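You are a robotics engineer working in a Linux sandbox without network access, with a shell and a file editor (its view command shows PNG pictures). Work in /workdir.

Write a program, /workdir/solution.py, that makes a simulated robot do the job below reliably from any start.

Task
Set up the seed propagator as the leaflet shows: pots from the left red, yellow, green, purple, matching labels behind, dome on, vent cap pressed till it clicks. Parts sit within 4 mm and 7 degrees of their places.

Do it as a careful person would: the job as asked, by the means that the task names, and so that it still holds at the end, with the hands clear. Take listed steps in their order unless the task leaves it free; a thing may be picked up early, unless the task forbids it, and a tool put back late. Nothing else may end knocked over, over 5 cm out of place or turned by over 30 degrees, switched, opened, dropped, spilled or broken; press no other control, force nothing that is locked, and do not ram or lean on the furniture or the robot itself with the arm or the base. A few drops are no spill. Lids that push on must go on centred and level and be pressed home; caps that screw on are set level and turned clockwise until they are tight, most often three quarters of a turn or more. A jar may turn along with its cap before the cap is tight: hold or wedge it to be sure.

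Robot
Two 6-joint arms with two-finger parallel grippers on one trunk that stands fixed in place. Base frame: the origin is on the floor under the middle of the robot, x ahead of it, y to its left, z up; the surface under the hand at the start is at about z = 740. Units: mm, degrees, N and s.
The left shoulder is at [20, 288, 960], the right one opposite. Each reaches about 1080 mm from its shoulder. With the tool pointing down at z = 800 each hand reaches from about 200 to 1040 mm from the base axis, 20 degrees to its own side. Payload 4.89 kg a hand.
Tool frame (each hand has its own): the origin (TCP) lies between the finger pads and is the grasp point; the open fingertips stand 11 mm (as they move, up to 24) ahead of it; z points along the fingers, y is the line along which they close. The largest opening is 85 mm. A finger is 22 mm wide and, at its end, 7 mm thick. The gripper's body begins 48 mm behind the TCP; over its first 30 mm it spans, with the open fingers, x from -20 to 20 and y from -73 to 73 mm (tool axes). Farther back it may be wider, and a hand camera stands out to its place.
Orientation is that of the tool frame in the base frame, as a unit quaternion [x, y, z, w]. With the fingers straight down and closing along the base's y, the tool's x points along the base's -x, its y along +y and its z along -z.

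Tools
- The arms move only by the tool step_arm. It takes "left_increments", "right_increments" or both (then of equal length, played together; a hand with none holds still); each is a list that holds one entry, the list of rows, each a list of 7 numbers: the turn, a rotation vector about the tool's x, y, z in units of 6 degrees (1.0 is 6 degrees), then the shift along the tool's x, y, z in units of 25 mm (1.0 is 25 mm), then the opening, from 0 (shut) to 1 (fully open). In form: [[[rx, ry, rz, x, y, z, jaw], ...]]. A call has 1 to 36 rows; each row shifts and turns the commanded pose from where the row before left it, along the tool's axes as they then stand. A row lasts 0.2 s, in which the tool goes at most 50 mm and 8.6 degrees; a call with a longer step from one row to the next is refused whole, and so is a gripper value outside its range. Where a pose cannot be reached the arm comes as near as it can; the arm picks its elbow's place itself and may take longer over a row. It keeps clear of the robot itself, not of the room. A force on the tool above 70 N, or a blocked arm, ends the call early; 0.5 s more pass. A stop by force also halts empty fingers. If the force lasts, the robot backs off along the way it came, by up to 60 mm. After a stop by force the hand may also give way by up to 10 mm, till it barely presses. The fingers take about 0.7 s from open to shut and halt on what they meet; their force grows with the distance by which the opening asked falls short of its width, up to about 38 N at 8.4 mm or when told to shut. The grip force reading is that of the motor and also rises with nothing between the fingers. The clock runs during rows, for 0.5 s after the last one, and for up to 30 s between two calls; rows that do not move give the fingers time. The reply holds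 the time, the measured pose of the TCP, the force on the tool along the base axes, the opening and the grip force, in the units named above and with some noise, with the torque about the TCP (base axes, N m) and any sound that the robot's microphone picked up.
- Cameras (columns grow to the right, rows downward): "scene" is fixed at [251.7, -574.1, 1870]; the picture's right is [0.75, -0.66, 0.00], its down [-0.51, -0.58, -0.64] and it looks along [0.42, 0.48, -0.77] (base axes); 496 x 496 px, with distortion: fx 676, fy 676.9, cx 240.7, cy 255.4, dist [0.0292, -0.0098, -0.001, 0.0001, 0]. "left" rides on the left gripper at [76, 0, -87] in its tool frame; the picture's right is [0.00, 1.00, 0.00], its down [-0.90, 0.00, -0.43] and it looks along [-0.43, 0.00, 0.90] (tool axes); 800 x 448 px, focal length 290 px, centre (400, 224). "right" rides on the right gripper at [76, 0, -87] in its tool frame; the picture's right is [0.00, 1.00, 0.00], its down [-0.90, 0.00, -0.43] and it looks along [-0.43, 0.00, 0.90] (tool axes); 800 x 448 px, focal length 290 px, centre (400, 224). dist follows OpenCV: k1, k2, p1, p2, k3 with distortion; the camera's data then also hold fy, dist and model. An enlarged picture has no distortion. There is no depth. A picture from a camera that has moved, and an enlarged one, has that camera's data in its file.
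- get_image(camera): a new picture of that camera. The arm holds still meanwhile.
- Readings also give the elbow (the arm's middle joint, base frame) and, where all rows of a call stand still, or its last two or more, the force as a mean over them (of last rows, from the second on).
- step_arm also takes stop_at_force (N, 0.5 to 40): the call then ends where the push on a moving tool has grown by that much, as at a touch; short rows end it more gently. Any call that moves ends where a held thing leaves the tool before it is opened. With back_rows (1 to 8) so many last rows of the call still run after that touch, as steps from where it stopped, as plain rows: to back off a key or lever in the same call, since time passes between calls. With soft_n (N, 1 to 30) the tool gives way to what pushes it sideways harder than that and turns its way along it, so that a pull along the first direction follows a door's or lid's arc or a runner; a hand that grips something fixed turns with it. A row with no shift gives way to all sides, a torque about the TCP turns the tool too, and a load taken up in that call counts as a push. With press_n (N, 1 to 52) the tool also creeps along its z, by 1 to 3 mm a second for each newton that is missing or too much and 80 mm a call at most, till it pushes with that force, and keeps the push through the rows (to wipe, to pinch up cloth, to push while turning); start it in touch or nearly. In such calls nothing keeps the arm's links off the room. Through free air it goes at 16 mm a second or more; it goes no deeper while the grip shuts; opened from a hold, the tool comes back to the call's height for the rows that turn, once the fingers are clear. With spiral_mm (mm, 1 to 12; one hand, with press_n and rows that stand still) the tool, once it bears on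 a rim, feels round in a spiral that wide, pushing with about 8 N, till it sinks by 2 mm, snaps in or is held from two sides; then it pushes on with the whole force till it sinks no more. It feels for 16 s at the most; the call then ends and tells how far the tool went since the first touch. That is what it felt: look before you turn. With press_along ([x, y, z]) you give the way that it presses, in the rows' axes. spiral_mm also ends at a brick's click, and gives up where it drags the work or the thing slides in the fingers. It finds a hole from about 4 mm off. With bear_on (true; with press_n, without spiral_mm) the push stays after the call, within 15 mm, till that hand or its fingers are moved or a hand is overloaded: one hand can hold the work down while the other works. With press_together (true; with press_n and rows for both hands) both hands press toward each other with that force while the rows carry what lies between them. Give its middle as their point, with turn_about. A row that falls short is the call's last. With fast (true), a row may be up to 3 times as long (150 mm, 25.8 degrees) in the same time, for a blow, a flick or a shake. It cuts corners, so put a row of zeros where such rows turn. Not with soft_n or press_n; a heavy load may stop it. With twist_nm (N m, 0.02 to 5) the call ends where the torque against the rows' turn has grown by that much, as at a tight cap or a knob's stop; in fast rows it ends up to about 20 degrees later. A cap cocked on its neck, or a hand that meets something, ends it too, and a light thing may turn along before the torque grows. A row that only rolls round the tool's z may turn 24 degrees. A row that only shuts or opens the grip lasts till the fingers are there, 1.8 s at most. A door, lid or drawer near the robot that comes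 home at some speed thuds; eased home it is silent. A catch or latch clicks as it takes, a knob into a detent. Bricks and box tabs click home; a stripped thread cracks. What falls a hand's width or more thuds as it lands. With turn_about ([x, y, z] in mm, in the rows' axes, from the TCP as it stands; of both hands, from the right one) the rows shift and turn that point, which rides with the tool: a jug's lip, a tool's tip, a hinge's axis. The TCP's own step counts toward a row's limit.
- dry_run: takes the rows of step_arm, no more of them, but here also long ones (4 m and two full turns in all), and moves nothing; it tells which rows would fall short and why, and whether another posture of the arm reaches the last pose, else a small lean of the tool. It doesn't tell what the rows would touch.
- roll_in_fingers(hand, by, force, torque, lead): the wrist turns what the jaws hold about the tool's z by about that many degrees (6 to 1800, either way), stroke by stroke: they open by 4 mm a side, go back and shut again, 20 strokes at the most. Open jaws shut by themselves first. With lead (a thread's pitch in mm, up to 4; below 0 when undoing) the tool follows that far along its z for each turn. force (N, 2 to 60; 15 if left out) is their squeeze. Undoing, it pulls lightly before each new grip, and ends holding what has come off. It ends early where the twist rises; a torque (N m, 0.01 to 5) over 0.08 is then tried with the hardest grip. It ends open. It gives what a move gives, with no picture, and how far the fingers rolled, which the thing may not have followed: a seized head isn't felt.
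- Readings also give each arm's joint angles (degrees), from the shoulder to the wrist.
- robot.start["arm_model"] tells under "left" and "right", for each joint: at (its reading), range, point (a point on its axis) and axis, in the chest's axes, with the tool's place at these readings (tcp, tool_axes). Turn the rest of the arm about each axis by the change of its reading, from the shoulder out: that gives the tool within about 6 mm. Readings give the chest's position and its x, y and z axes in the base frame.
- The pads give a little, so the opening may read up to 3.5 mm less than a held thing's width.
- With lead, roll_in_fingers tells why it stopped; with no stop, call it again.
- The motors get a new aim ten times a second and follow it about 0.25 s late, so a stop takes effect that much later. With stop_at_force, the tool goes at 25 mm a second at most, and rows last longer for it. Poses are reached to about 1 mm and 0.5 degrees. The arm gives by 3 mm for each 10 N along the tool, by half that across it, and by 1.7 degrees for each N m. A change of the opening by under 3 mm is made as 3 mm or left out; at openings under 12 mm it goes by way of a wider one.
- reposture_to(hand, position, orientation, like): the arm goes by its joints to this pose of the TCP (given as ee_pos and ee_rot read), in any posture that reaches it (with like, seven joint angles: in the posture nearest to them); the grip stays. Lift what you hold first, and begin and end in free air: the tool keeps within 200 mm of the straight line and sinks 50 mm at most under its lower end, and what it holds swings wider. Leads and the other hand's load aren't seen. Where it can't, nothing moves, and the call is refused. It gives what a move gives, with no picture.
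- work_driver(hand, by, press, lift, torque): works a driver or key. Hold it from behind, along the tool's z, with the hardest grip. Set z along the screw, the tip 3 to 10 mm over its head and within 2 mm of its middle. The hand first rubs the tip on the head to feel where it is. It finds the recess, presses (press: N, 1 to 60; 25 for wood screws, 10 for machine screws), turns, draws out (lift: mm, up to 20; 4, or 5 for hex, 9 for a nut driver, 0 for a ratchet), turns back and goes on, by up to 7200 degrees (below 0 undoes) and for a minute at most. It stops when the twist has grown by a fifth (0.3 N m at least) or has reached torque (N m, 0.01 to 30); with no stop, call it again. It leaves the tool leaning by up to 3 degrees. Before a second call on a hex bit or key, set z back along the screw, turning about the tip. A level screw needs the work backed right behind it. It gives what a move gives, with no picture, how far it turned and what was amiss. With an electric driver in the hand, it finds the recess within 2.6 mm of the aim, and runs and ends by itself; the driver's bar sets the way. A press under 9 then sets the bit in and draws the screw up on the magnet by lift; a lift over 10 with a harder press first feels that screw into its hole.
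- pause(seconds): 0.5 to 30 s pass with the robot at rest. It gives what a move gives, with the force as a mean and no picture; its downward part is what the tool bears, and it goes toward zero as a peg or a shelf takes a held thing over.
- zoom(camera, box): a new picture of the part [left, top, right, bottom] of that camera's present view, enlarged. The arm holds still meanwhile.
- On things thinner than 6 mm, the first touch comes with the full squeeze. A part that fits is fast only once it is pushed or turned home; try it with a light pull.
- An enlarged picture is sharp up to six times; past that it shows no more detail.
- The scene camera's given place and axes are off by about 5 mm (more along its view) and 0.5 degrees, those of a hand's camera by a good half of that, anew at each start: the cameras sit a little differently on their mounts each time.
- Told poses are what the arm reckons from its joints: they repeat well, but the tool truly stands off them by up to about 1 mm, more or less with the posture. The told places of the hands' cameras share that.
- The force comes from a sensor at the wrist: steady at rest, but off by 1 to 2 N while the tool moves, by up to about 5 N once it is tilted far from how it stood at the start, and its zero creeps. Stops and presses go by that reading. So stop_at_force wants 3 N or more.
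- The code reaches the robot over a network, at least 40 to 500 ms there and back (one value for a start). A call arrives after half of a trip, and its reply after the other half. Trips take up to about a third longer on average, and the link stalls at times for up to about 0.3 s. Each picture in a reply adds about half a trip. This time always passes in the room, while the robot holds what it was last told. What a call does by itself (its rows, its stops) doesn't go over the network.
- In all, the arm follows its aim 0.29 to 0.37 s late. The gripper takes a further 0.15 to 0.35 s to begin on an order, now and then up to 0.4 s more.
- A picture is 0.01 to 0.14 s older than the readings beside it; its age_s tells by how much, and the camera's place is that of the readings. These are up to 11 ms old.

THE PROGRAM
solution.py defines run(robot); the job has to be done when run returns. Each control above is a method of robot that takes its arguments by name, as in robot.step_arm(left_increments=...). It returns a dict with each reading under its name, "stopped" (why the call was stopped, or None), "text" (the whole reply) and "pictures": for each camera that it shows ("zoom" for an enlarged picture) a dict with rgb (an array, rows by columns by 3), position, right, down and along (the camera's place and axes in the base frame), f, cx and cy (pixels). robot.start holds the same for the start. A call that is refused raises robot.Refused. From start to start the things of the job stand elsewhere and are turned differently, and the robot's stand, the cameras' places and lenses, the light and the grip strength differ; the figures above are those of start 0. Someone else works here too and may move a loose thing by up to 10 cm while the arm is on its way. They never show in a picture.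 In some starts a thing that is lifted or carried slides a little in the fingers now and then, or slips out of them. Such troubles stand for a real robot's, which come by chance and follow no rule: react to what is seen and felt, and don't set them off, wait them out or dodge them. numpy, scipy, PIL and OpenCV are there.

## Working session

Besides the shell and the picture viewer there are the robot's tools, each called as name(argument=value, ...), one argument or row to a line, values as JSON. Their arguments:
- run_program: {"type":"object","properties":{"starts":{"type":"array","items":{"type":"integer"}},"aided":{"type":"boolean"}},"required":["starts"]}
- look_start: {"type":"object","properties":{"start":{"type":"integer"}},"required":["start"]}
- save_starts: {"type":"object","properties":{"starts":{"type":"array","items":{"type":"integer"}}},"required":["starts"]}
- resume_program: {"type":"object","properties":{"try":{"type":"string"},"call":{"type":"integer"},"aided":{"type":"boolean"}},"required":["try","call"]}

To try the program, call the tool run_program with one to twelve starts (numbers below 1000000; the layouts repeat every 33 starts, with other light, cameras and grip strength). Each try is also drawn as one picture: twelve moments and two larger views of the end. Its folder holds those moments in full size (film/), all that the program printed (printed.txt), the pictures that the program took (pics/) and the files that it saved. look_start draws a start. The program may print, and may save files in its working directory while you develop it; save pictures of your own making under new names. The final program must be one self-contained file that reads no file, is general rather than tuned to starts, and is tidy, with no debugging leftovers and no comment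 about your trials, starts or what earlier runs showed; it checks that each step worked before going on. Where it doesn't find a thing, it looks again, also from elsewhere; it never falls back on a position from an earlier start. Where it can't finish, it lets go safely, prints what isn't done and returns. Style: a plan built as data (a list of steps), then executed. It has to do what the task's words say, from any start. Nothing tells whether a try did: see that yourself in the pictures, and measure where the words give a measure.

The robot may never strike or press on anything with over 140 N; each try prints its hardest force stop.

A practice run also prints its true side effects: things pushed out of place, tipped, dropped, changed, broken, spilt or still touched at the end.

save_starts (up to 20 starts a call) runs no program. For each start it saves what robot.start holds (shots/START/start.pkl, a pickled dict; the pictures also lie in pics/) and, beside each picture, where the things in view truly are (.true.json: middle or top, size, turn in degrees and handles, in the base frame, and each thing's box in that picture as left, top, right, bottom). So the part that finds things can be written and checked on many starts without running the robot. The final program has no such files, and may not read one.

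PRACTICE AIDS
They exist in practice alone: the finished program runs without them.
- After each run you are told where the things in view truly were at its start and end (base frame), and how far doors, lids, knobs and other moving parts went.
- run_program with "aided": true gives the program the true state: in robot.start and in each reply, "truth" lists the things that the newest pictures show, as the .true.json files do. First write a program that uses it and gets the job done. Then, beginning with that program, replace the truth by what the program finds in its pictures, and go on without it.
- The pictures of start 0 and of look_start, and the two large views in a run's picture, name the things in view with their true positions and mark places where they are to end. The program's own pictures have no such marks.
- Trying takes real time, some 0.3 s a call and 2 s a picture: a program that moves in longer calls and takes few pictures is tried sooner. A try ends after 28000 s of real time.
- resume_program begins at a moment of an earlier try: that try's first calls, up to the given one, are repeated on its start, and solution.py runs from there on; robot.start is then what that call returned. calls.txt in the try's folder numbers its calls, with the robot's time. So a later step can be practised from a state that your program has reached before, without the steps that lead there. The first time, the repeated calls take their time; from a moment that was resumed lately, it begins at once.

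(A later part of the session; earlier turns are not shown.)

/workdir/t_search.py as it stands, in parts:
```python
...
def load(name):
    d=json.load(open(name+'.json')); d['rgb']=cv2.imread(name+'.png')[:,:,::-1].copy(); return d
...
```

View /workdir/tmp/a.png

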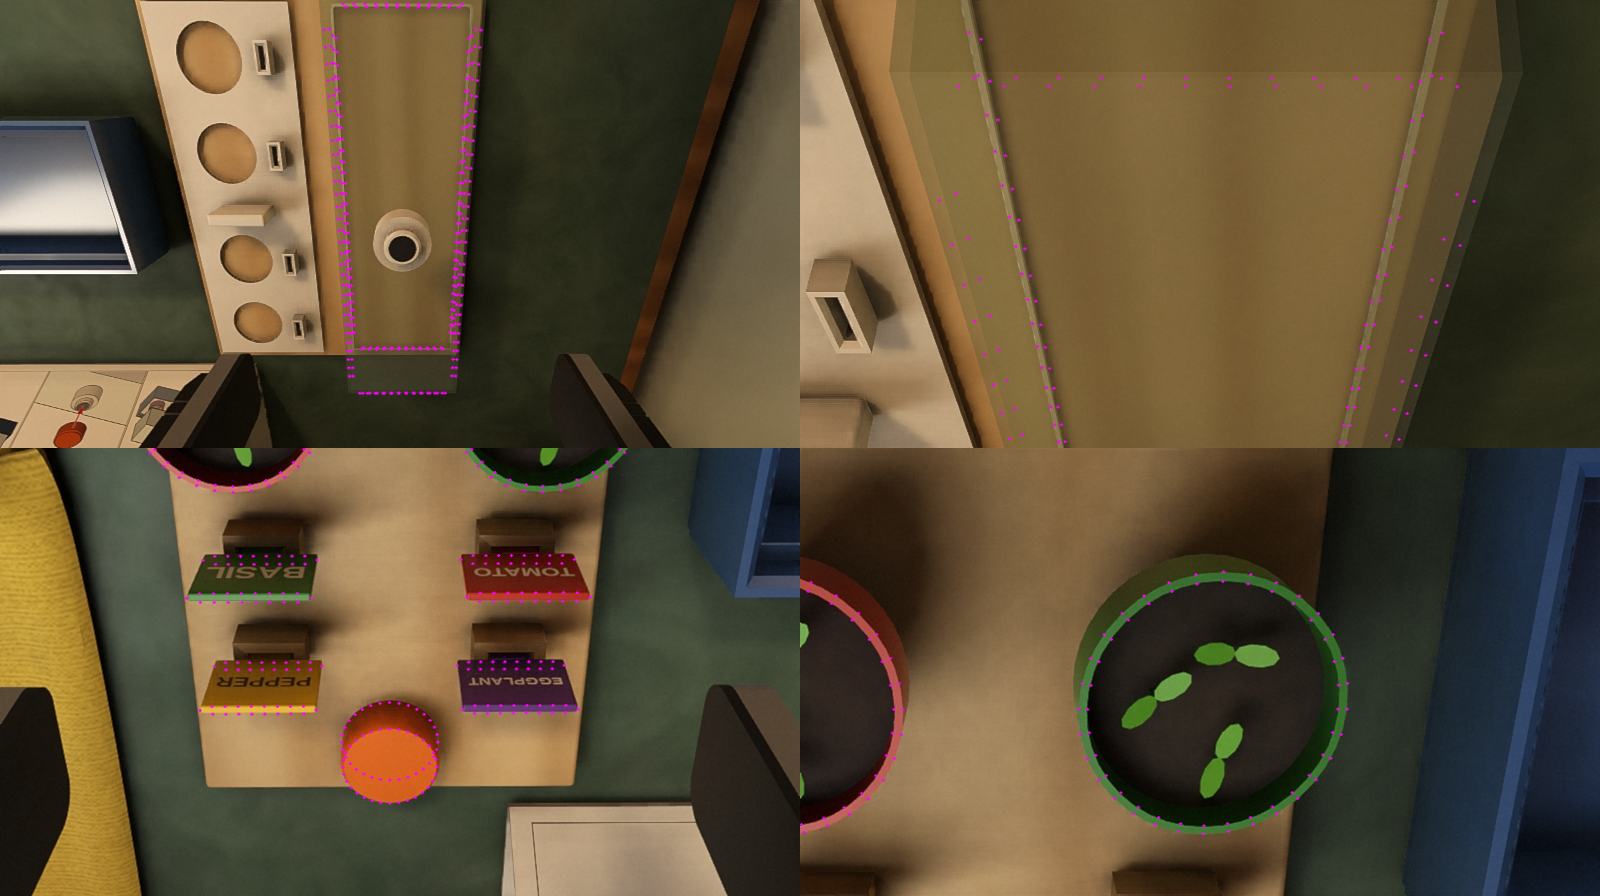

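```bash
cd /workdir && ls -la && ls src runs && wc -l src/* *.py && cat src/p1_geometry.py
```

```text
total 80
drwxr-xr-x  8 agent agent 4096 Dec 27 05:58 .
drwxr-xr-x 22 root  root  4096 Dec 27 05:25 ..
-rw-r--r--  1 agent agent 2605 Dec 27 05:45 ba.py
-rw-r--r--  1 agent agent 2992 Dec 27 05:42 lib0.py
-rw-r--r--  1 agent agent  582 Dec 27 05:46 m1.py
-rw-r--r--  1 agent agent  780 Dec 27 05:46 m2.py
-rw-r--r--  1 agent agent 1386 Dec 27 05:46 m3.py
-rw-r--r--  1 agent agent 2277 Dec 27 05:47 m4.py
-rw-r--r--  1 agent agent 1790 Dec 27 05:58 m5.py
-rw-r--r--  1 agent agent 3060 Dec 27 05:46 meas.py
drwxr-xr-x  2 agent agent 4096 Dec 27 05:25 pics
drwxr-xr-x 14 agent agent 4096 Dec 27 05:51 runs
drwxr-xr-x 35 agent agent 4096 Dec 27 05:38 shots
-rw-r--r--  1 agent agent 4465 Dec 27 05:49 solution.py
drwxr-xr-x  2 agent agent 4096 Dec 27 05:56 src
drwxr-xr-x  3 agent agent 4096 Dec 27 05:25 start0
-rw-r--r--  1 agent agent  650 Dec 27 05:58 t_col.py
-rw-r--r--  1 agent agent 1420 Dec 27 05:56 t_search.py
drwxr-xr-x  2 agent agent 4096 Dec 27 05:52 tmp
runs:
003_start31
004_start31
005_start0
005_start14
005_start15
005_start17
005_start2
005_start22
005_start23
005_start25
005_start31
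005_start7

src:
p1_geometry.py
p2_parts.py
p3_vision.py
  137 src/p1_geometry.py
  110 src/p2_parts.py
  292 src/p3_vision.py
   48 ba.py
   56 lib0.py
    7 m1.py
   16 m2.py
   21 m3.py
   33 m4.py
   25 m5.py
   57 meas.py
   78 solution.py
   12 t_col.py
   22 t_search.py
  914 total
"""Sets up the seed propagator: pot plate, pots, labels, dome and vent cap.

Each part is known by its shape and is found by fitting that shape to the edges in the
hand cameras' pictures. Lengths are in mm, angles in degrees and forces in N. A pose is
a 4 x 4 matrix in the base frame; a part's own frame sits in the middle of its underside.
"""
from dataclasses import dataclass, field
from functools import lru_cache

import cv2
import numpy as np
from numpy.linalg import inv, norm
from scipy.optimize import least_squares
from scipy.spatial.transform import Rotation


# ---------------------------------------------------------------- frames and solids

def frame(position=(0, 0, 0), yaw=0.0, pitch=0.0, roll=0.0):
    pose = np.eye(4)
    pose[:3, :3] = Rotation.from_euler("ZYX", [yaw, pitch, roll], degrees=True).as_matrix()
    pose[:3, 3] = position
    return pose


def nudge(change):
    """The pose(s) for a shift and a rotation vector, given as six numbers."""
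    change = np.asarray(change, float)
    pose = np.tile(np.eye(4), change.shape[:-1] + (1, 1))
    pose[..., :3, :3] = Rotation.from_rotvec(change[..., 3:], degrees=True).as_matrix()
    pose[..., :3, 3] = change[..., :3]
    return pose


def raised(pose, height):
    return frame((0, 0, height)) @ pose


def carry(pose, points):
    return np.asarray(points, float) @ pose[:3, :3].T + pose[:3, 3]


def carry_edges(pose, edges):
    return np.hstack([carry(pose, edges[:, :3]), edges[:, 3:] @ pose[:3, :3].T])


def turn_between(a, b):
    """The rotation vector that takes pose a to pose b, in a's axes."""
    return Rotation.from_matrix(a[:3, :3].T @ b[:3, :3]).as_rotvec(degrees=True)


def heading(pose):
    return np.degrees(np.arctan2(pose[1, 0], pose[0, 0]))


def slant(a, b=np.eye(4)):
    """The angle between the z axes of two poses."""
    return np.degrees(np.arccos(np.clip(a[:3, 2] @ b[:3, 2], -1, 1)))


def wrap(angle, period=360.0):
    return (angle + period / 2) % period - period / 2


@dataclass
class Solid:
    """A box or an upright cylinder in the frame of its owner."""
    centre: np.ndarray
    half: np.ndarray
    is_round: bool = False
    is_clear: bool = False

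    def distance(self, points):
        offset = points - self.centre
        excess = np.abs(offset) - self.half
        if self.is_round:
            excess = np.c_[norm(offset[:, :2], axis=1) - self.half[0], excess[:, 2]]
        return norm(np.maximum(excess, 0), axis=1) + np.minimum(excess.max(axis=1), 0)

    def hides(self, eye, points):
        """Which of the points have this solid between them and the eye."""
        start, ray, half = eye - self.centre, points - eye + 1e-9, self.half - 0.3
        near, far = np.sort([(-half - start) / ray, (half - start) / ray], axis=0)
        if self.is_round:
            square = (ray[:, :2] ** 2).sum(axis=1)
            middle = -(ray[:, :2] @ start[:2]) / square
            chord = np.sqrt(np.maximum(
                middle ** 2 - (start[:2] @ start[:2] - half[0] ** 2) / square, 0))
            near[:, 0], far[:, 0] = middle - chord, middle + chord
        enter, leave = near.max(axis=1), far.min(axis=1)
        return (enter < leave) & (leave > 0) & (enter < 1)

    def surface(self, spacing):
        axes = [np.linspace(-1, 1, int(np.ceil(2 * h / spacing)) + 1) for h in self.half]
        grid = np.stack(np.meshgrid(*axes), axis=-1).reshape(-1, 3)
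        grid = grid[np.abs(grid).max(axis=1) == 1]
        if self.is_round:
            grid[:, :2] /= np.maximum(norm(grid[:, :2], axis=1, keepdims=True), 1)
        return self.centre + grid * self.half


def box(half_x, half_y, bottom, top, x=0.0, y=0.0, is_clear=False):
    return Solid(np.array([x, y, (bottom + top) / 2]),
                 np.array([half_x, half_y, (top - bottom) / 2]), is_clear=is_clear)


def cylinder(radius, bottom, top):
    return Solid(np.array([0, 0, (bottom + top) / 2]),
                 np.array([radius, radius, (top - bottom) / 2]), is_round=True)


def line(start, end, count):
    """Edge samples: each row is a point and the edge's direction there."""
    start, span = np.array(start, float), np.subtract(end, start)
    along = (np.arange(count)[:, None] + 0.7) / (count + 0.4)
    return np.hstack([start + along * span, np.tile(span / norm(span), (count, 1))])


def rectangle(half_x, half_y, z, counts, x=0.0, y=0.0):
    return np.vstack(
        [line((x - half_x, y + s * half_y, z), (x + half_x, y + s * half_y, z), counts[0])
         for s in (-1, 1)]
        + [line((x + s * half_x, y - half_y, z), (x + s * half_x, y + half_y, z), counts[1])
           for s in (-1, 1)])


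def circle(radius, z, count, x=0.0, y=0.0):
    angle = np.linspace(0, 2 * np.pi, count, endpoint=False)
    cos, sin, zero = np.cos(angle), np.sin(angle), np.zeros(count)
    return np.c_[x + radius * cos, y + radius * sin, z + zero, -sin, cos, zero]


def uprights(half_x, half_y, bottom, top, count):
    return np.vstack([line((sx * half_x, sy * half_y, bottom), (sx * half_x, sy * half_y, top), count)
                      for sx in (-1, 1) for sy in (-1, 1)])
```

```bash
cd /workdir && cat src/p2_parts.py && cat src/p3_vision.py
```

```text
# ---------------------------------------------------------------- the parts

@dataclass(eq=False)
class Grip:
    """Where a part is held: the jaws close along its x axis, reaching down to `low`."""
    width: float
    low: float


@dataclass(eq=False)
class Shape:
    height: float
    symmetry: float        # the turn about z that leaves it the same; 0 for a round part
    cell: float            # the spacing of the grid on which it is searched for
    outline: np.ndarray    # a few edges that show from anywhere above
    edges: np.ndarray
    solids: list
    skin: np.ndarray = None    # points that show its colour
    grip: Grip = None

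    @property
    def radius(self):
        return norm(self.edges[:, :2], axis=1).max()


STATIONS = (-111.0, -45.0, 45.0, 111.0)    # along the plate, from the left
HOLE_Y, SOCKET_Y = -10.0, 31.0

TROUGH = Shape(
    height=52, symmetry=180, cell=6,
    outline=rectangle(150.5, 55.5, 52, (8, 4)),
    edges=np.vstack([rectangle(152, 57, 52, (40, 18)), rectangle(149, 54, 52, (20, 9)),
                     rectangle(146, 51, 49, (10, 5))]),
    solids=[box(152, 57, 0, 5)]
    + [box(152, 1.5, 0, 52, y=s * 55.5) for s in (-1, 1)]
    + [box(1.5, 57, 0, 52, x=s * 150.5) for s in (-1, 1)]
    + [box(152, 3, 0, 49, y=s * 54) for s in (-1, 1)]
    + [box(3, 57, 0, 49, x=s * 149) for s in (-1, 1)],
    skin=rectangle(149, 54, 50, (6, 3))[:, :3])

PLATE = Shape(
    height=34, symmetry=360, cell=6,
    outline=np.vstack([rectangle(145, 50, 4, (3, 1))]
                      + [circle(23, 4, 5, x, HOLE_Y) for x in STATIONS]),
    edges=np.vstack([rectangle(145, 50, 4, (24, 9))]
                    + [circle(23, 4, 24, x, HOLE_Y) for x in STATIONS]
                    + [rectangle(10.4, 4.9, 16, (4, 2), x, SOCKET_Y) for x in STATIONS]
                    + [rectangle(7.3, 1.8, 14.5, (4, 1), x, SOCKET_Y) for x in STATIONS]),
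    solids=[box(145, 50, 0, 4), box(5, 22, 4, 34)]
    + [box(10.4, 4.9, 4, 14.5, x, SOCKET_Y) for x in STATIONS],
    grip=Grip(width=10, low=9))

POT = Shape(
    height=53, symmetry=0, cell=3,
    outline=circle(25.2, 53, 16),
    edges=np.vstack([circle(26, 53, 40), circle(24.3, 53, 40), circle(26, 33, 24),
                     circle(18.6, 0, 20)]),
    solids=[cylinder(26, 33, 52), cylinder(20.5, 16, 33), cylinder(18.6, 0, 16)],
    skin=circle(25.2, 52, 12)[:, :3],
    grip=Grip(width=52, low=37))

LABEL = Shape(
    height=43, symmetry=180, cell=3,
    outline=np.vstack([line((-19, 0, z), (19, 0, z), 4) for z in (17, 43)]
                      + [line((x, 0, 17), (x, 0, 43), 3) for x in (-19, 19)]),
    edges=np.vstack([rectangle(19, 1.5, 43, (14, 1)), rectangle(19, 1.5, 17, (12, 1)),
                     uprights(19, 1.5, 17, 43, 9), uprights(7, 1.5, 0, 17, 5),
                     rectangle(7, 1.5, 0, (5, 1))]),
    solids=[box(19, 1.5, 17, 43), box(7, 1.5, 0, 17)],
    skin=np.array([(x, 0, z) for x in (-15, -5, 5, 15) for z in (21, 39)], float),
    grip=Grip(width=38, low=21))

DOME = Shape(
    height=93, symmetry=180, cell=4,
    outline=np.vstack([circle(8.9, 93.3, 6), circle(19, 86, 10), rectangle(143.5, 48.5, 0, (4, 1))]),
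    edges=np.vstack([circle(8.9, 93.3, 28), circle(19, 86, 36), circle(19, 68, 24),
                     rectangle(144.5, 49.5, 0, (24, 8)), rectangle(142.5, 47.5, 0, (24, 8)),
                     rectangle(139, 44, 68, (20, 6))]),
    solids=[box(144.5, 49.5, 0, 68, is_clear=True), cylinder(19, 68, 86), cylinder(12.4, 86, 93)],
    grip=Grip(width=38, low=71))

CAP = Shape(
    height=16, symmetry=0, cell=3,
    outline=circle(18.5, 15.5, 16),
    edges=np.vstack([circle(18.5, 15.7, 48), circle(19, 0, 32)]),
    solids=[cylinder(18.5, 0, 15.5)],
    skin=np.vstack([circle(13, 16, 8), circle(4, 16, 2)])[:, :3],
    grip=Grip(width=38, low=2.5))

# A colour is its hue, the spread of that hue, and the least saturation.
COLOURS = {"red": (2, 13, 0.45), "orange": (20, 10, 0.62), "yellow": (44, 12, 0.62),
           "green": (118, 32, 0.40), "blue": (218, 28, 0.25), "purple": (278, 38, 0.30)}


@dataclass(eq=False)
class Part:
    name: str
    shape: Shape
    colour: str = None
    pose: np.ndarray = None
    is_seated: bool = False

    @property
    def middle(self):
        return carry(self.pose, (0, 0, self.shape.height / 2))

    def placed_solids(self):
        return [(self.pose, solid) for solid in self.shape.solids]


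# ---------------------------------------------------------------- seeing

EDGE_BINS = 8
RANDOM = np.random.default_rng(0)


class View:
    """A picture with the pose of its camera, and the maps that are derived from it."""

    def __init__(self, picture, mount, blinds):
        axes = np.array([picture["right"], picture["down"], picture["along"]], float).T
        self.told = np.eye(4)
        self.told[:3, :3] = Rotation.from_matrix(axes).as_matrix()
        self.told[:3, 3] = picture["position"]
        self.camera = self.told @ mount
        self.blinds = blinds
        self.focal = float(picture["f"])
        self.centre = np.array([picture["cx"], picture["cy"]], float) - 0.5
        rgb = np.asarray(picture["rgb"], np.float32)
        self.size = np.array(rgb.shape[1::-1])
        self.smooth = cv2.GaussianBlur(rgb, (0, 0), 0.8)
        self.hsv = cv2.cvtColor(self.smooth, cv2.COLOR_RGB2HSV)
        self.directed = self._directed_edges(rgb)
        self._maps = {}

    @staticmethod
    def _directed_edges(rgb):
        """How clearly an edge runs through each pixel, for each direction, from 0 to 1."""
        level = np.log(cv2.GaussianBlur(rgb, (0, 0), 1.0) + 16)
        gx = cv2.Sobel(level, cv2.CV_32F, 1, 0, scale=1 / 8)
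        gy = cv2.Sobel(level, cv2.CV_32F, 0, 1, scale=1 / 8)
        xx, xy, yy = (gx * gx).mean(axis=2), (gx * gy).mean(axis=2), (gy * gy).mean(axis=2)
        maps = []
        for angle in np.arange(EDGE_BINS) * np.pi / EDGE_BINS:
            cos, sin = float(np.cos(angle)), float(np.sin(angle))
            along = cos * cos * xx + 2 * cos * sin * xy + sin * sin * yy
            across = np.sqrt(np.maximum(xx + yy - 4 * along, 0))
            maps.append(across / (across + 0.035))
        return maps

    def edge_maps(self, slack):
        """The edge maps, widened by `slack` pixels; clutter of all directions counts less."""
        if slack not in self._maps:
            maps = np.array([widened(m, slack) for m in self.directed])
            self._maps[slack] = maps - 0.5 * maps.min(axis=0)
        return self._maps[slack]

    def colour_map(self, colour, slack):
        if (colour, slack) not in self._maps:
            hue, spread, saturation = COLOURS[colour]
            likeness = np.exp(-0.5 * (wrap(self.hsv[..., 0] - hue) / spread) ** 4)
            likeness *= np.clip((self.hsv[..., 1] - saturation) / 0.2 + 0.5, 0, 1)
            likeness *= np.clip(self.hsv[..., 2] / 15 - 0.7, 0, 1)
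            self._maps[colour, slack] = widened(likeness, slack)
        return self._maps[colour, slack]

    def project(self, points, camera=None):
        camera = self.camera if camera is None else camera
        local = (points - camera[:3, 3]) @ camera[:3, :3]
        return self.centre + self.focal * local[:, :2] / np.maximum(local[:, 2:], 1)

    def ground(self, pixels, height):
        """Where the rays through these pixels meet a level plane."""
        rays = np.c_[(pixels - self.centre) / self.focal, np.ones(len(pixels))] @ self.camera[:3, :3].T
        drop = np.maximum(-rays[:, 2:], 0.3)
        return self.camera[:3, 3] + rays * (self.camera[2, 3] - height) / drop

    def scale(self, point):
        """Pixels per mm at a point."""
        return self.focal / max((point - self.camera[:3, 3]) @ self.camera[:3, 2], 30)

    def shows(self, points, solids):
        pixels = self.project(points)
        seen = ((pixels > 5) & (pixels < self.size - 6)).all(axis=1)
        for pose, solid in self.blinds + solids:
            if not solid.is_clear and seen.any():
                back = inv(pose)
                seen &= ~solid.hides(carry(back, self.camera[:3, 3]), carry(back, points))
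        return seen

    def _look_up(self, maps, points, poses, directions=None):
        """The mean of the map's values at the points, for each of many poses."""
        local = (inv(self.camera) @ poses).astype(np.float32)
        place = local[:, :3, :3] @ points.T.astype(np.float32) + local[:, :3, 3:]
        depth = np.maximum(place[:, 2], 1)
        x, y = place[:, 0] / depth, place[:, 1] / depth
        column = (x * self.focal + float(self.centre[0] + 0.5)).astype(np.int32)
        row = (y * self.focal + float(self.centre[1] + 0.5)).astype(np.int32)
        inside = (column > 0) & (column < self.size[0]) & (row > 0) & (row < self.size[1])
        index = (row * int(self.size[0]) + column) * inside
        if directions is not None:
            way = local[:, :3, :3] @ directions.T.astype(np.float32)
            angle = np.arctan2(way[:, 1] - y * way[:, 2], way[:, 0] - x * way[:, 2])
            bins = (angle * (EDGE_BINS / np.pi) + EDGE_BINS + 0.5).astype(np.int32) % EDGE_BINS
            index = index + bins * int(self.size.prod())
        return (maps.ravel()[index] * inside).mean(axis=1)

    def colour_match(self, part, skin, poses, slack):
        if part.colour is None or len(skin) == 0:
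            return np.ones(len(poses))
        return self._look_up(self.colour_map(part.colour, slack), skin, poses)

    def match(self, part, edges, skin, poses, slack):
        """How well the picture bears out each of the poses."""
        strength = self._look_up(self.edge_maps(slack), edges[:, :3], poses, edges[:, 3:])
        return strength * (0.2 + 0.8 * self.colour_match(part, skin, poses, slack))

    def nearest_edges(self, edges, reach):
        """Finds the picture's edge beside each sample: (found, its pixel, its normal)."""
        pixels = self.project(edges[:, :3])
        along = self.project(edges[:, :3] + 0.1 * edges[:, 3:]) - pixels
        along /= norm(along, axis=1, keepdims=True) + 1e-9
        normal = np.c_[-along[:, 1], along[:, 0]]
        steps = np.arange(-reach - 1, reach + 1.01, 0.5)
        profile = 0
        for aside in (-2, -1, 0, 1, 2):
            at = (pixels + aside * along)[:, None] + steps[:, None] * normal[:, None]
            at = at.astype(np.float32)
            profile = profile + cv2.remap(self.smooth, at[..., 0], at[..., 1], cv2.INTER_LINEAR) / 5
        slope = norm(profile[:, 2:] - profile[:, :-2], axis=2)
        before, peak, after, steps = slope[:, :-2], slope[:, 1:-1], slope[:, 2:], steps[2:-2]
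        merit = np.sqrt(peak) * np.exp(-0.5 * (steps / reach) ** 2)
        merit *= (peak >= before) & (peak >= after) & (peak > 2.5)
        best = np.arange(len(edges)), merit.argmax(axis=1)
        bend = np.minimum(before[best] - 2 * peak[best] + after[best], -1e-6)
        offset = steps[best[1]] + np.clip(0.25 * (before[best] - after[best]) / bend, -0.5, 0.5)
        return merit[best] > 0, pixels + normal * offset[:, None], normal


def widened(image, slack):
    if slack == 0:
        return image
    disc = cv2.getStructuringElement(cv2.MORPH_ELLIPSE, (2 * slack + 1, 2 * slack + 1))
    return cv2.GaussianBlur(cv2.dilate(image, disc), (0, 0), 0.4 * slack)


@dataclass
class Freedom:
    """How far a part may be from where it is thought to be, along and about the axes of `pivot`."""
    pivot: np.ndarray
    spread: np.ndarray

    def moved(self, pose, amounts):
        return self.pivot @ nudge(amounts * self.spread) @ inv(self.pivot) @ pose


def resting(part, shift, rise, turn, tip=0.0):
    """The freedom of a part that stands on something."""
    pivot = frame(carry(part.pose, part.shape.outline[:, :3].mean(axis=0)))
    return Freedom(pivot, np.array([shift, shift, rise, tip, tip, turn * bool(part.shape.symmetry)]))


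@dataclass
class Sighting:
    pose: np.ndarray
    share: float = 0.0      # of the part's edges, the share that is in view
    support: float = 0.0    # of those, the share that the picture bears out
    colour: float = 0.0
    merit: float = 0.0

    @property
    def is_sure(self):
        return self.support > 0.55 and self.colour > 0.45 and self.merit > 0.2


def in_view(view, part, pose, others):
    """The part's edges and skin points that the camera can see, in the part's frame."""
    shape = part.shape
    own = [(pose, solid) for solid in shape.solids]
    edges = shape.edges[view.shows(carry(pose, shape.edges[:, :3]), own + others)]
    skin = np.zeros((0, 3)) if shape.skin is None else shape.skin
    return edges, skin[view.shows(carry(pose, skin), others)]


def misfits(view, camera, edges, pose, pixels, normals):
    return ((view.project(carry(pose, edges[:, :3]), camera) - pixels) * normals).sum(axis=1)


def paired(view, edges, pose, reach):
    found, pixels, normals = view.nearest_edges(carry_edges(pose, edges), reach)
    return edges[found], pixels[found], normals[found]


def appraise(view, part, pose, others):
    edges, skin = in_view(view, part, pose, others)
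    if len(edges) < 15:
        return Sighting(pose)
    kept, pixels, normals = paired(view, edges, pose, 2.5)
    tolerance = max(0.9, 0.25 * view.scale(pose[:3, 3]))
    close = np.abs(misfits(view, view.camera, kept, pose, pixels, normals)) < tolerance
    return Sighting(pose, len(edges) / len(part.shape.edges), close.sum() / len(edges),
                    view.colour_match(part, skin, pose[None], 1)[0],
                    view.match(part, edges, skin, pose[None], 0)[0])


def polish(view, part, amounts, freedom, others):
    """Fits the part's edges to the picture's, to a fraction of a pixel."""
    for reach in (3.5, 2.5, 2.0):
        pose = freedom.moved(part.pose, amounts)
        edges, _ = in_view(view, part, pose, others)
        if len(edges) < 15:
            break
        edges, pixels, normals = paired(view, edges, pose, reach)

        def residuals(trial):
            moved = freedom.moved(part.pose, trial)
            return np.r_[misfits(view, view.camera, edges, moved, pixels, normals), 0.5 * trial]

        amounts = least_squares(residuals, amounts, loss="soft_l1", f_scale=reach / 8, max_nfev=15).x
    return appraise(view, part, freedom.moved(part.pose, amounts), others)


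def track(view, part, freedom, others):
    """Finds a part near the pose that it is thought to have."""
    edges, skin = in_view(view, part, part.pose, others)
    if len(edges) < 15:
        return Sighting(part.pose)
    scale = view.scale(part.middle)
    swing = max(freedom.spread[:3].max(), np.radians(freedom.spread[3:].max()) * part.shape.radius)
    trials, best = RANDOM.normal(size=(2500, 6)), np.zeros(6)
    for narrowing in (0.5, 0.33, 0.2, 0.12, 0.06, 0.03, 0.0):
        slack = int(min(round(narrowing * swing * scale), 8))
        trials[0] = best
        merit = view.match(part, edges, skin, freedom.moved(part.pose, trials), slack)
        elite = trials[np.argsort(0.002 * (trials ** 2).sum(axis=1) - merit)[:40]]
        best, scatter = elite[0], np.cov(elite.T) * 0.5 + np.eye(6) * (0.4 * narrowing) ** 2
        trials = elite[RANDOM.integers(40, size=1200)]
        trials = trials + RANDOM.multivariate_normal(np.zeros(6), scatter, size=1200)
    fits = [polish(view, part, start, freedom, others) for start in (np.zeros(6), best)]
    return max(fits, key=lambda fit: fit.merit * fit.support)


def search(view, part, posture, others):
    """Looks all over the picture for a part that lies like `posture`, at any heading."""
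    shape = part.shape
    height = carry(posture, shape.outline[:, :3])[:, 2].mean()
    corners = view.ground(np.array([(0, 0), (0, 1), (1, 0), (1, 1)]) * view.size, height)
    spans = [np.arange(low, high, shape.cell)
             for low, high in zip(corners.min(axis=0)[:2], corners.max(axis=0)[:2])]
    places = np.stack(np.meshgrid(*spans, [0.0]), axis=-1).reshape(-1, 3)
    places = places[view.shows(places + (0, 0, height), [])]
    slack = int(round(0.7 * shape.cell * view.scale(corners.mean(axis=0))))
    period = shape.symmetry if slant(posture) < 1 else 360
    yaws = np.arange(0, max(period, 1), np.degrees(1.3 * shape.cell / shape.radius))
    poses, merits = [], []
    for yaw in yaws:
        trials = np.tile(frame(yaw=yaw) @ posture, (len(places), 1, 1))
        trials[:, :3, 3] += places
        if part.colour is not None:
            trials = trials[view.colour_match(part, shape.skin, trials, slack) > 0.5]
        merit = view.match(part, shape.outline, shape.skin, trials, slack)
        poses.append(trials[np.argsort(-merit)[:60]])
    poses = np.concatenate(poses)
    merits = view.match(part, shape.edges, shape.skin, poses, slack)
    fits = []
    while len(poses) and len(fits) < 4:
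        guess = Part(part.name, shape, part.colour, poses[merits.argmax()])
        turn = np.degrees(shape.cell / shape.radius)
        fits.append(track(view, guess, resting(guess, shape.cell, 8, turn), others))
        apart = norm((poses - guess.pose)[:, :3] @ (shape.radius, 0, 0, 1), axis=1) > 12
        poses, merits = poses[apart], merits[apart]
    return max(fits, key=lambda fit: fit.merit * fit.support * fit.share ** 0.5,
               default=Sighting(posture))


def fit_mount(sights, parts):
    """Finds how a camera truly sits on its hand, from (view, part, edges, pose) of many views.

    Returns the correction to the camera's told pose, the parts' poses and the typical misfit.
    """
    freedoms = [resting(part, 10, 10, 5, 0.5) for part in parts]
    mount_spread = np.array([5, 5, 8, 0.6, 0.6, 0.6])

    def unpack(values):
        return nudge(values[:6] * mount_spread), {
            part: freedom.moved(part.pose, amounts)
            for part, freedom, amounts in zip(parts, freedoms, values[6:].reshape(-1, 6))}

    def residuals(values):
        mount, poses = unpack(values)
        return np.concatenate([0.5 * values] + [
            misfits(view, view.told @ mount, edges, poses[part], pixels, normals)
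            for view, part, (edges, pixels, normals) in pairs])

    pairs = [(view, part, paired(view, edges, pose, 2.0)) for view, part, edges, pose in sights]
    values = np.zeros(6 + 6 * len(parts))
    for softness in (3.0, 0.3):
        fit = least_squares(residuals, values, loss="soft_l1", f_scale=softness)
        values = fit.x
    return *unpack(values), np.quantile(np.abs(fit.fun[len(values):]), 0.7)
```

```bash
cd /workdir && cat lib0.py && cat t_search.py && cat ba.py | head -60
```

```text
import numpy as np, cv2, pickle, json
from scipy.spatial.transform import Rotation as Rot
def down(yaw=0, pitch=0):
    R0=np.array([[-1,0,0],[0,1,0],[0,0,-1.]])
    return Rot.from_euler('z',yaw,degrees=True).as_matrix()@Rot.from_euler('y',-pitch,degrees=True).as_matrix()@R0
class Bot:
    def __init__(s,robot):
        s.r=robot; s.last=robot.start; s.jaw={'left':1.,'right':1.}; s.n=0
    def pose(s,h):
        return np.array(s.last[h+'_ee_pos'],float), Rot.from_quat(s.last[h+'_ee_rot']).as_matrix()
    def move(s,h,p,R=None,jaw=None,step=40,**kw):
        p0,R0=s.pose(h)
        if R is None: R=R0
        if jaw is not None: s.jaw[h]=jaw
        p=np.array(p,float)
        rv=Rot.from_matrix(R0.T@R).as_rotvec(degrees=True)
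        n=int(max(1,np.ceil(np.linalg.norm(p-p0)/step),np.ceil(np.linalg.norm(rv)/8)))
        rows=[];Rc=R0
        for i in range(n):
            d=Rc.T@(p-p0)/n
            rows.append(list(rv/n/6)+list(d/25)+[s.jaw[h]])
            Rc=Rc@Rot.from_rotvec(rv/n,degrees=True).as_matrix()
        for i in range(0,n,36):
            s.last=s.r.step_arm(**{h+'_increments':[rows[i:i+36]]},**kw)
        q,Q=s.pose(h)
        print(h,'->',p.round(1),'got',q,'ang err',np.linalg.norm(Rot.from_matrix(Q.T@R).as_rotvec(degrees=True)).round(2),s.last['stopped'],list(s.last['pictures']),s.last['clock'])
        return s.last
    def save(s,name,pic):
        cv2.imwrite(name+'.png',pic['rgb'][:,:,::-1])
        json.dump({k:(np.array(v).tolist()) for k,v in pic.items() if k!='rgb'},open(name+'.json','w'))
    def zoom(s,cam,box,name):
        r=s.r.zoom(camera=cam,box=box); s.save(name,r['pictures']['zoom']); print(name,r['pictures']['zoom']['rgb'].shape,r['pictures']['zoom']['f'],r.get('clock')); return r
    def img(s,cam,name):
        r=s.r.get_image(camera=cam); s.save(name,r['pictures'][cam]); return r
    def zoom_at(s,cam,P,rad,name):
        p,R=s.pose(cam)
        c=p+R@np.array([76,0,-87.]); a=R@np.array([-.43,0,.903]); d=R@np.array([-.903,0,-.43]); r=R[:,1]
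        v=np.array(P)-c; z=v@a; u=400+290*(v@r)/z; w=224+290*(v@d)/z; h=290*rad/z
        return s.zoom(cam,[int(max(0,u-h)),int(max(0,w-h)),int(min(800,u+h)),int(min(448,w+h))],name)
def orient(az,tilt,roll):
    """tool leaning by tilt toward azimuth az; roll 0: camera on the near side"""
    return down(az,tilt)@Rot.from_euler('z',roll,degrees=True).as_matrix()
CAM=np.array([76,0,-87.]); CR=np.array([[0,1,0],[-.903,0,-.4295],[-.4295,0,.903]]).T
def ik(h,p,R):
    s=1 if h=='left' else -1
    w=np.array(p)-242*R[:,2]-np.array([60,420*s,960.])
    a=np.arctan2(w[1],w[0])+s*np.arcsin(134/np.hypot(w[0],w[1]))
    u=np.array([np.cos(a),np.sin(a),0]); n=np.array([-u[1],u[0],0])
    d=np.cross(R[:,2],n); d/=np.linalg.norm(d)
    e=w-100*d
    D=np.hypot(e@u,e[2])
    j6=np.degrees(np.arctan2(-d@R[:,1],-d@R[:,0]))
    return D,j6,np.degrees(a)
def view(T,R,dist,row=0.):
    ray=R@(CR@np.array([0,row,1.])); ray/=np.linalg.norm(ray)
    return np.array(T)-dist*ray-R@CAM
import sys,json,glob,time,numpy as np,cv2
exec(''.join(open(f).read() for f in sorted(glob.glob('src/p[123]_*.py'))))
def load(name):
    d=json.load(open(name+'.json')); d['rgb']=cv2.imread(name+'.png')[:,:,::-1].copy(); return d
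def truth(i):
    T={}
    for f in glob.glob(f'shots/{i%33}/pics/*.true.json'):
        for t in json.load(open(f))['things']: T[t['name']]=t
    return T
L=[('stoneware trough',TROUGH,'blue','ovM',740),('pot plate',PLATE,None,'ovL',746),('clear dome',DOME,None,'ovL',746),('vent cap',CAP,'orange','ovR',746)]
L+=[(c+' seedling pot',POT,c,'ovR',746) for c in ['red','yellow','green','purple']]
L+=[(n+' label',LABEL,c,'ovR',746) for n,c in zip(['tomato','pepper','basil','eggplant'],['red','yellow','green','purple'])]
if __name__=='__main__':
  for n,sh,c,pic,z in L:
    if len(sys.argv)>1 and not any(a in n for a in sys.argv[1:]): continue
    o=[]
    for i in [31,0,2,7,14,15,17,22,23,25]:
        v=View(load(f'runs/005_start{i}/{pic}'),np.eye(4),[])
        t0=time.time(); p=Part(n,sh,c); s=search(v,p,frame((0,0,z)),[]); p.pose=s.pose; t=truth(i)[n]
        e=p.middle-t['centre']; dy=wrap(heading(s.pose)-t['yaw'],sh.symmetry) if sh.symmetry else 0
        o.append(f"{i}:{'' if norm(e[:2])<9 and abs(dy)<5 else '**BAD**'}{e[0]:.0f},{e[1]:.0f},{e[2]:.0f},{dy:.0f} s{s.support:.2f} c{s.colour:.2f} m{s.merit:.2f}")
    print(n,f'{time.time()-t0:.1f}s',' | '.join(o),flush=True)
import numpy as np, cv2, json, itertools, time
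from scipy.spatial.transform import Rotation as Rot
from scipy.optimize import least_squares
def load(name):
    d=json.load(open(name+'.json')); d={k:(np.array(v) if isinstance(v,list) else v) for k,v in d.items()}
    d['rgb']=cv2.imread(name+'.png')[:,:,::-1].copy()
    d['R']=np.array([d['right'],d['down'],d['along']]).T
    u,_,v=np.linalg.svd(d['R']); d['R']=u@v
    return d
def cam(d,x):
    R=d['R']@Rot.from_rotvec(x[3:6],degrees=True).as_matrix()
    return d['position']+d['R']@x[:3],R
def rays(d,x,uv):
    c,R=cam(d,x); k=1+(x[6] if len(x)>6 else 0)/100
    v=np.c_[(uv[:,0]-d['cx'])/(d['f']*k),(uv[:,1]-d['cy'])/(d['f']*k),np.ones(len(uv))]@R.T
    return c,v/np.linalg.norm(v,axis=1,keepdims=True)
def gap(a,b,x,ua,ub):
    ca,ra=rays(a,x,ua); cb,rb=rays(b,x,ub)
    n=np.cross(ra,rb); s=np.linalg.norm(n,axis=1); n/=s[:,None]
    ta=np.einsum('ij,ij->i',np.cross(cb-ca,rb),n)/s
    return n@(cb-ca),ca+ra*ta[:,None],s
def matches(P,off=0.5):
    sift=cv2.SIFT_create(1500,contrastThreshold=0.01,enable_precise_upscale=True)
    F=[sift.detectAndCompute(cv2.cvtColor(p['rgb'],cv2.COLOR_RGB2GRAY),None) for p in P]
    M=[]
    for i,j in itertools.combinations(range(len(P)),2):
        m=[a for a,b in cv2.BFMatcher().knnMatch(F[i][1],F[j][1],k=2) if a.distance<.8*b.distance]
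        if not m: continue
        ua=np.array([F[i][0][k.queryIdx].pt for k in m])+off; ub=np.array([F[j][0][k.trainIdx].pt for k in m])+off
        g,X,s=gap(P[i],P[j],np.zeros(6),ua,ub)
        ok=(abs(g)<12)&(X[:,2]>700)&(X[:,2]<950)&(s>.1)
        if ok.sum()>5: M.append((i,j,ua[ok],ub[ok]))
    return M
if __name__=='__main__':
    import sys
    R='runs/004_start31/'
    for names in [[f'cal{i}' for i in range(6)],[f'cal{i}' for i in range(6)]+'plA trA trB trC plC'.split()]:
        P=[load(R+n) for n in names]
        for off in [0,.5]:
            M=matches(P,off); print([(i,j,len(a)) for i,j,a,b in M])
            for n in (6,7):
                f=lambda x:np.concatenate([gap(P[i],P[j],x,a,b)[0] for i,j,a,b in M])
                r=least_squares(f,np.zeros(n),loss='cauchy',f_scale=1.)
                r=least_squares(f,r.x,loss='cauchy',f_scale=.2)
                cov=np.linalg.inv(r.jac.T@r.jac)
                X=np.concatenate([gap(P[i],P[j],r.x,a,b)[1] for i,j,a,b in M])[abs(r.fun)<.3]
                h,e=np.histogram(X[:,2],np.arange(735,765,.5))
                print(off,r.x.round(2),(np.sqrt(np.diag(cov))*.2).round(2),np.median(abs(r.fun)).round(3),(abs(r.fun)<.4).sum(),len(r.fun),[(e[k]+.25,h[k]) for k in np.argsort(-h)[:4]])
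```

```bash
cd /workdir && cat solution.py | sed -n 55,80p; ls runs/005_start31 runs/004_start31; ls shots/31 shots/31/pics; python3 -c "
import json
d=json.load(open([f for f in __import__('glob').glob('shots/31/pics/*scene*.true.json')][0]))
for t in d['things']: print(t)
print([k for k in d])
"
```

```text
    ray=R@(CR@np.array([0,row,1.])); ray/=np.linalg.norm(ray)
    return np.array(T)-dist*ray-R@CAM
def run(robot):
    b=Bot(robot)
    T={t['name']:np.array(t['centre']) for t in robot.start['truth']}
    b.move('right',[500,-420,1050],down())
    b.move('left',[776,420,1100],down()); b.zoom('left',[160,0,640,269],'ovL')
    b.move('left',[776,150,1100],down()); b.zoom('left',[160,0,640,269],'ovM')
    c=T['clear dome']
    b.move('left',[c[0],c[1],930],down()); b.zoom('left',[80,0,720,358],'dome')
    b.move('left',[600,420,1050],down())
    b.move('right',[776,-150,1100],down()); b.zoom('right',[160,0,640,269],'ovR')
    c=T['red seedling pot']
    P=[880,c[1]+43,770]
    b.move('right',view(P,down(10,10),280,-.1),down(10,10)); b.zoom_at('right',P,130,'lab')
    if abs(robot.start['left_ee_pos'][0]-552.4)<.2:
        for i in range(4): b.move('right',[700,-200,900],down(20,20))
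        for i in range(3): b.last=robot.step_arm(right_increments=[[[0,0,0,0,0,0,1]]]); print(b.pose('right')[0])
        for i in range(3): b.last=robot.step_arm(right_increments=[[[0,0,0,0,.02,0,1]]]); print(b.pose('right')[0])
        b.move('right',[600,-230,1000],down(90))
        b.move('left',[600,0,960],orient(-90,64.6,0)); b.move('left',[600,-20,1030],orient(-90,64.6,0))
        for j in (1,.7,.5,.2,0):
            b.last=robot.step_arm(right_increments=[[[0,0,0,0,0,0,j]]]); print(j,b.last['right_width'],b.last['right_gripper_force'],b.pose('right')[0],b.last['right_ee_rot'])
            b.zoom_at('left',[600,-230,1035],75,f'fing{j}'); b.img('right',f'own{j}')
runs/004_start31:
cal0.json
cal0.png
cal1.json
cal1.png
cal2.json
cal2.png
cal3.json
cal3.png
cal4.json
cal4.png
cal5.json
cal5.png
calls.txt
doC.json
doC.png
film
film.png
gripA.json
gripA.png
gripB.json
gripB.png
gripC.json
gripC.png
knA.json
knA.png
knC.json
knC.png
labC.json
labC.png
pics
plA.json
plA.png
plC.json
plC.png
potC.json
potC.png
printed.txt
soA.json
soA.png
soB.json
soB.png
soC.json
soC.png
solution.py
trA.json
trA.png
trB.json
trB.png
trC.json
trC.png

runs/005_start31:
calls.txt
dome.json
dome.png
film
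film.png
fing0.2.json
fing0.2.png
fing0.5.json
fing0.5.png
fing0.7.json
fing0.7.png
fing0.json
fing0.png
fing1.json
fing1.png
lab.json
lab.png
ovL.json
ovL.png
ovM.json
ovM.png
ovR.json
ovR.png
own0.2.json
own0.2.png
own0.5.json
own0.5.png
own0.7.json
own0.7.png
own0.json
own0.png
own1.json
own1.png
pics
printed.txt
solution.py
shots/31:
pics
start.pkl

shots/31/pics:
000_left.json
000_left.png
000_left.true.json
000_right.json
000_right.png
000_right.true.json
000_scene.json
000_scene.png
000_scene.true.json
{'name': 'stoneware trough', 'centre': [802.0, 140.0, 766.0], 'size': [304.0, 114.0, 52.0], 'yaw': -90.0, 'tilt': 0, 'foot_top_z': [740.0, 792.0], 'box': [139, 185, 292, 351]}
{'name': 'pot plate', 'centre': [817.0, 376.0, 769.0], 'size': [290.0, 100.0, 34.0], 'yaw': 0.0, 'tilt': 0, 'foot_top_z': [752.0, 786.0], 'box': [75, 150, 246, 223]}
{'name': 'clear dome', 'centre': [817.0, 504.0, 798.0], 'size': [289.0, 99.0, 93.0], 'yaw': 0.0, 'tilt': 0, 'foot_top_z': [752.0, 845.0], 'box': [58, 93, 215, 183]}
{'name': 'red seedling pot', 'centre': [792.0, -163.0, 778.0], 'size': [52.0, 52.0, 53.0], 'yaw': -90.0, 'tilt': 0, 'foot_top_z': [752.0, 805.0], 'box': [287, 373, 331, 428]}
{'name': 'tomato label', 'centre': [857.0, -77.0, 773.0], 'size': [38.0, 3.0, 43.0], 'yaw': -90.0, 'tilt': 0, 'foot_top_z': [752.0, 795.0], 'box': [306, 320, 324, 353]}
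{'name': 'yellow seedling pot', 'centre': [705.0, -77.0, 778.0], 'size': [52.0, 52.0, 53.0], 'yaw': -90.0, 'tilt': 0, 'foot_top_z': [752.0, 805.0], 'box': [192, 350, 234, 403]}
{'name': 'pepper label', 'centre': [899.0, -163.0, 773.0], 'size': [38.0, 3.0, 43.0], 'yaw': -90.0, 'tilt': 0, 'foot_top_z': [752.0, 795.0], 'box': [368, 353, 390, 388]}
{'name': 'green seedling pot', 'centre': [792.0, -77.0, 778.0], 'size': [52.0, 52.0, 53.0], 'yaw': -90.0, 'tilt': 0, 'foot_top_z': [752.0, 805.0], 'box': [254, 326, 294, 378]}
{'name': 'basil label', 'centre': [857.0, -163.0, 773.0], 'size': [38.0, 3.0, 43.0], 'yaw': -90.0, 'tilt': 0, 'foot_top_z': [752.0, 795.0], 'box': [342, 365, 363, 401]}
{'name': 'purple seedling pot', 'centre': [705.0, -163.0, 778.0], 'size': [52.0, 52.0, 53.0], 'yaw': -90.0, 'tilt': 0, 'foot_top_z': [752.0, 805.0], 'box': [223, 400, 268, 457]}
{'name': 'eggplant label', 'centre': [899.0, -77.0, 773.0], 'size': [38.0, 3.0, 43.0], 'yaw': -90.0, 'tilt': 0, 'foot_top_z': [752.0, 795.0], 'box': [333, 310, 352, 342]}
{'name': 'vent cap', 'centre': [945.0, -120.0, 760.0], 'size': [38.0, 38.0, 16.0], 'yaw': -90.0, 'tilt': 0, 'foot_top_z': [752.0, 768.0], 'box': [370, 332, 401, 360]}
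{'name': 'seedling board', 'centre': [817.0, -120.0, 753.0], 'size': [150.0, 305.0, 26.0], 'yaw': -90.0, 'tilt': 0, 'foot_top_z': [740.0, 765.0], 'box': [176, 309, 434, 485]}
['time_s', 'things']
```

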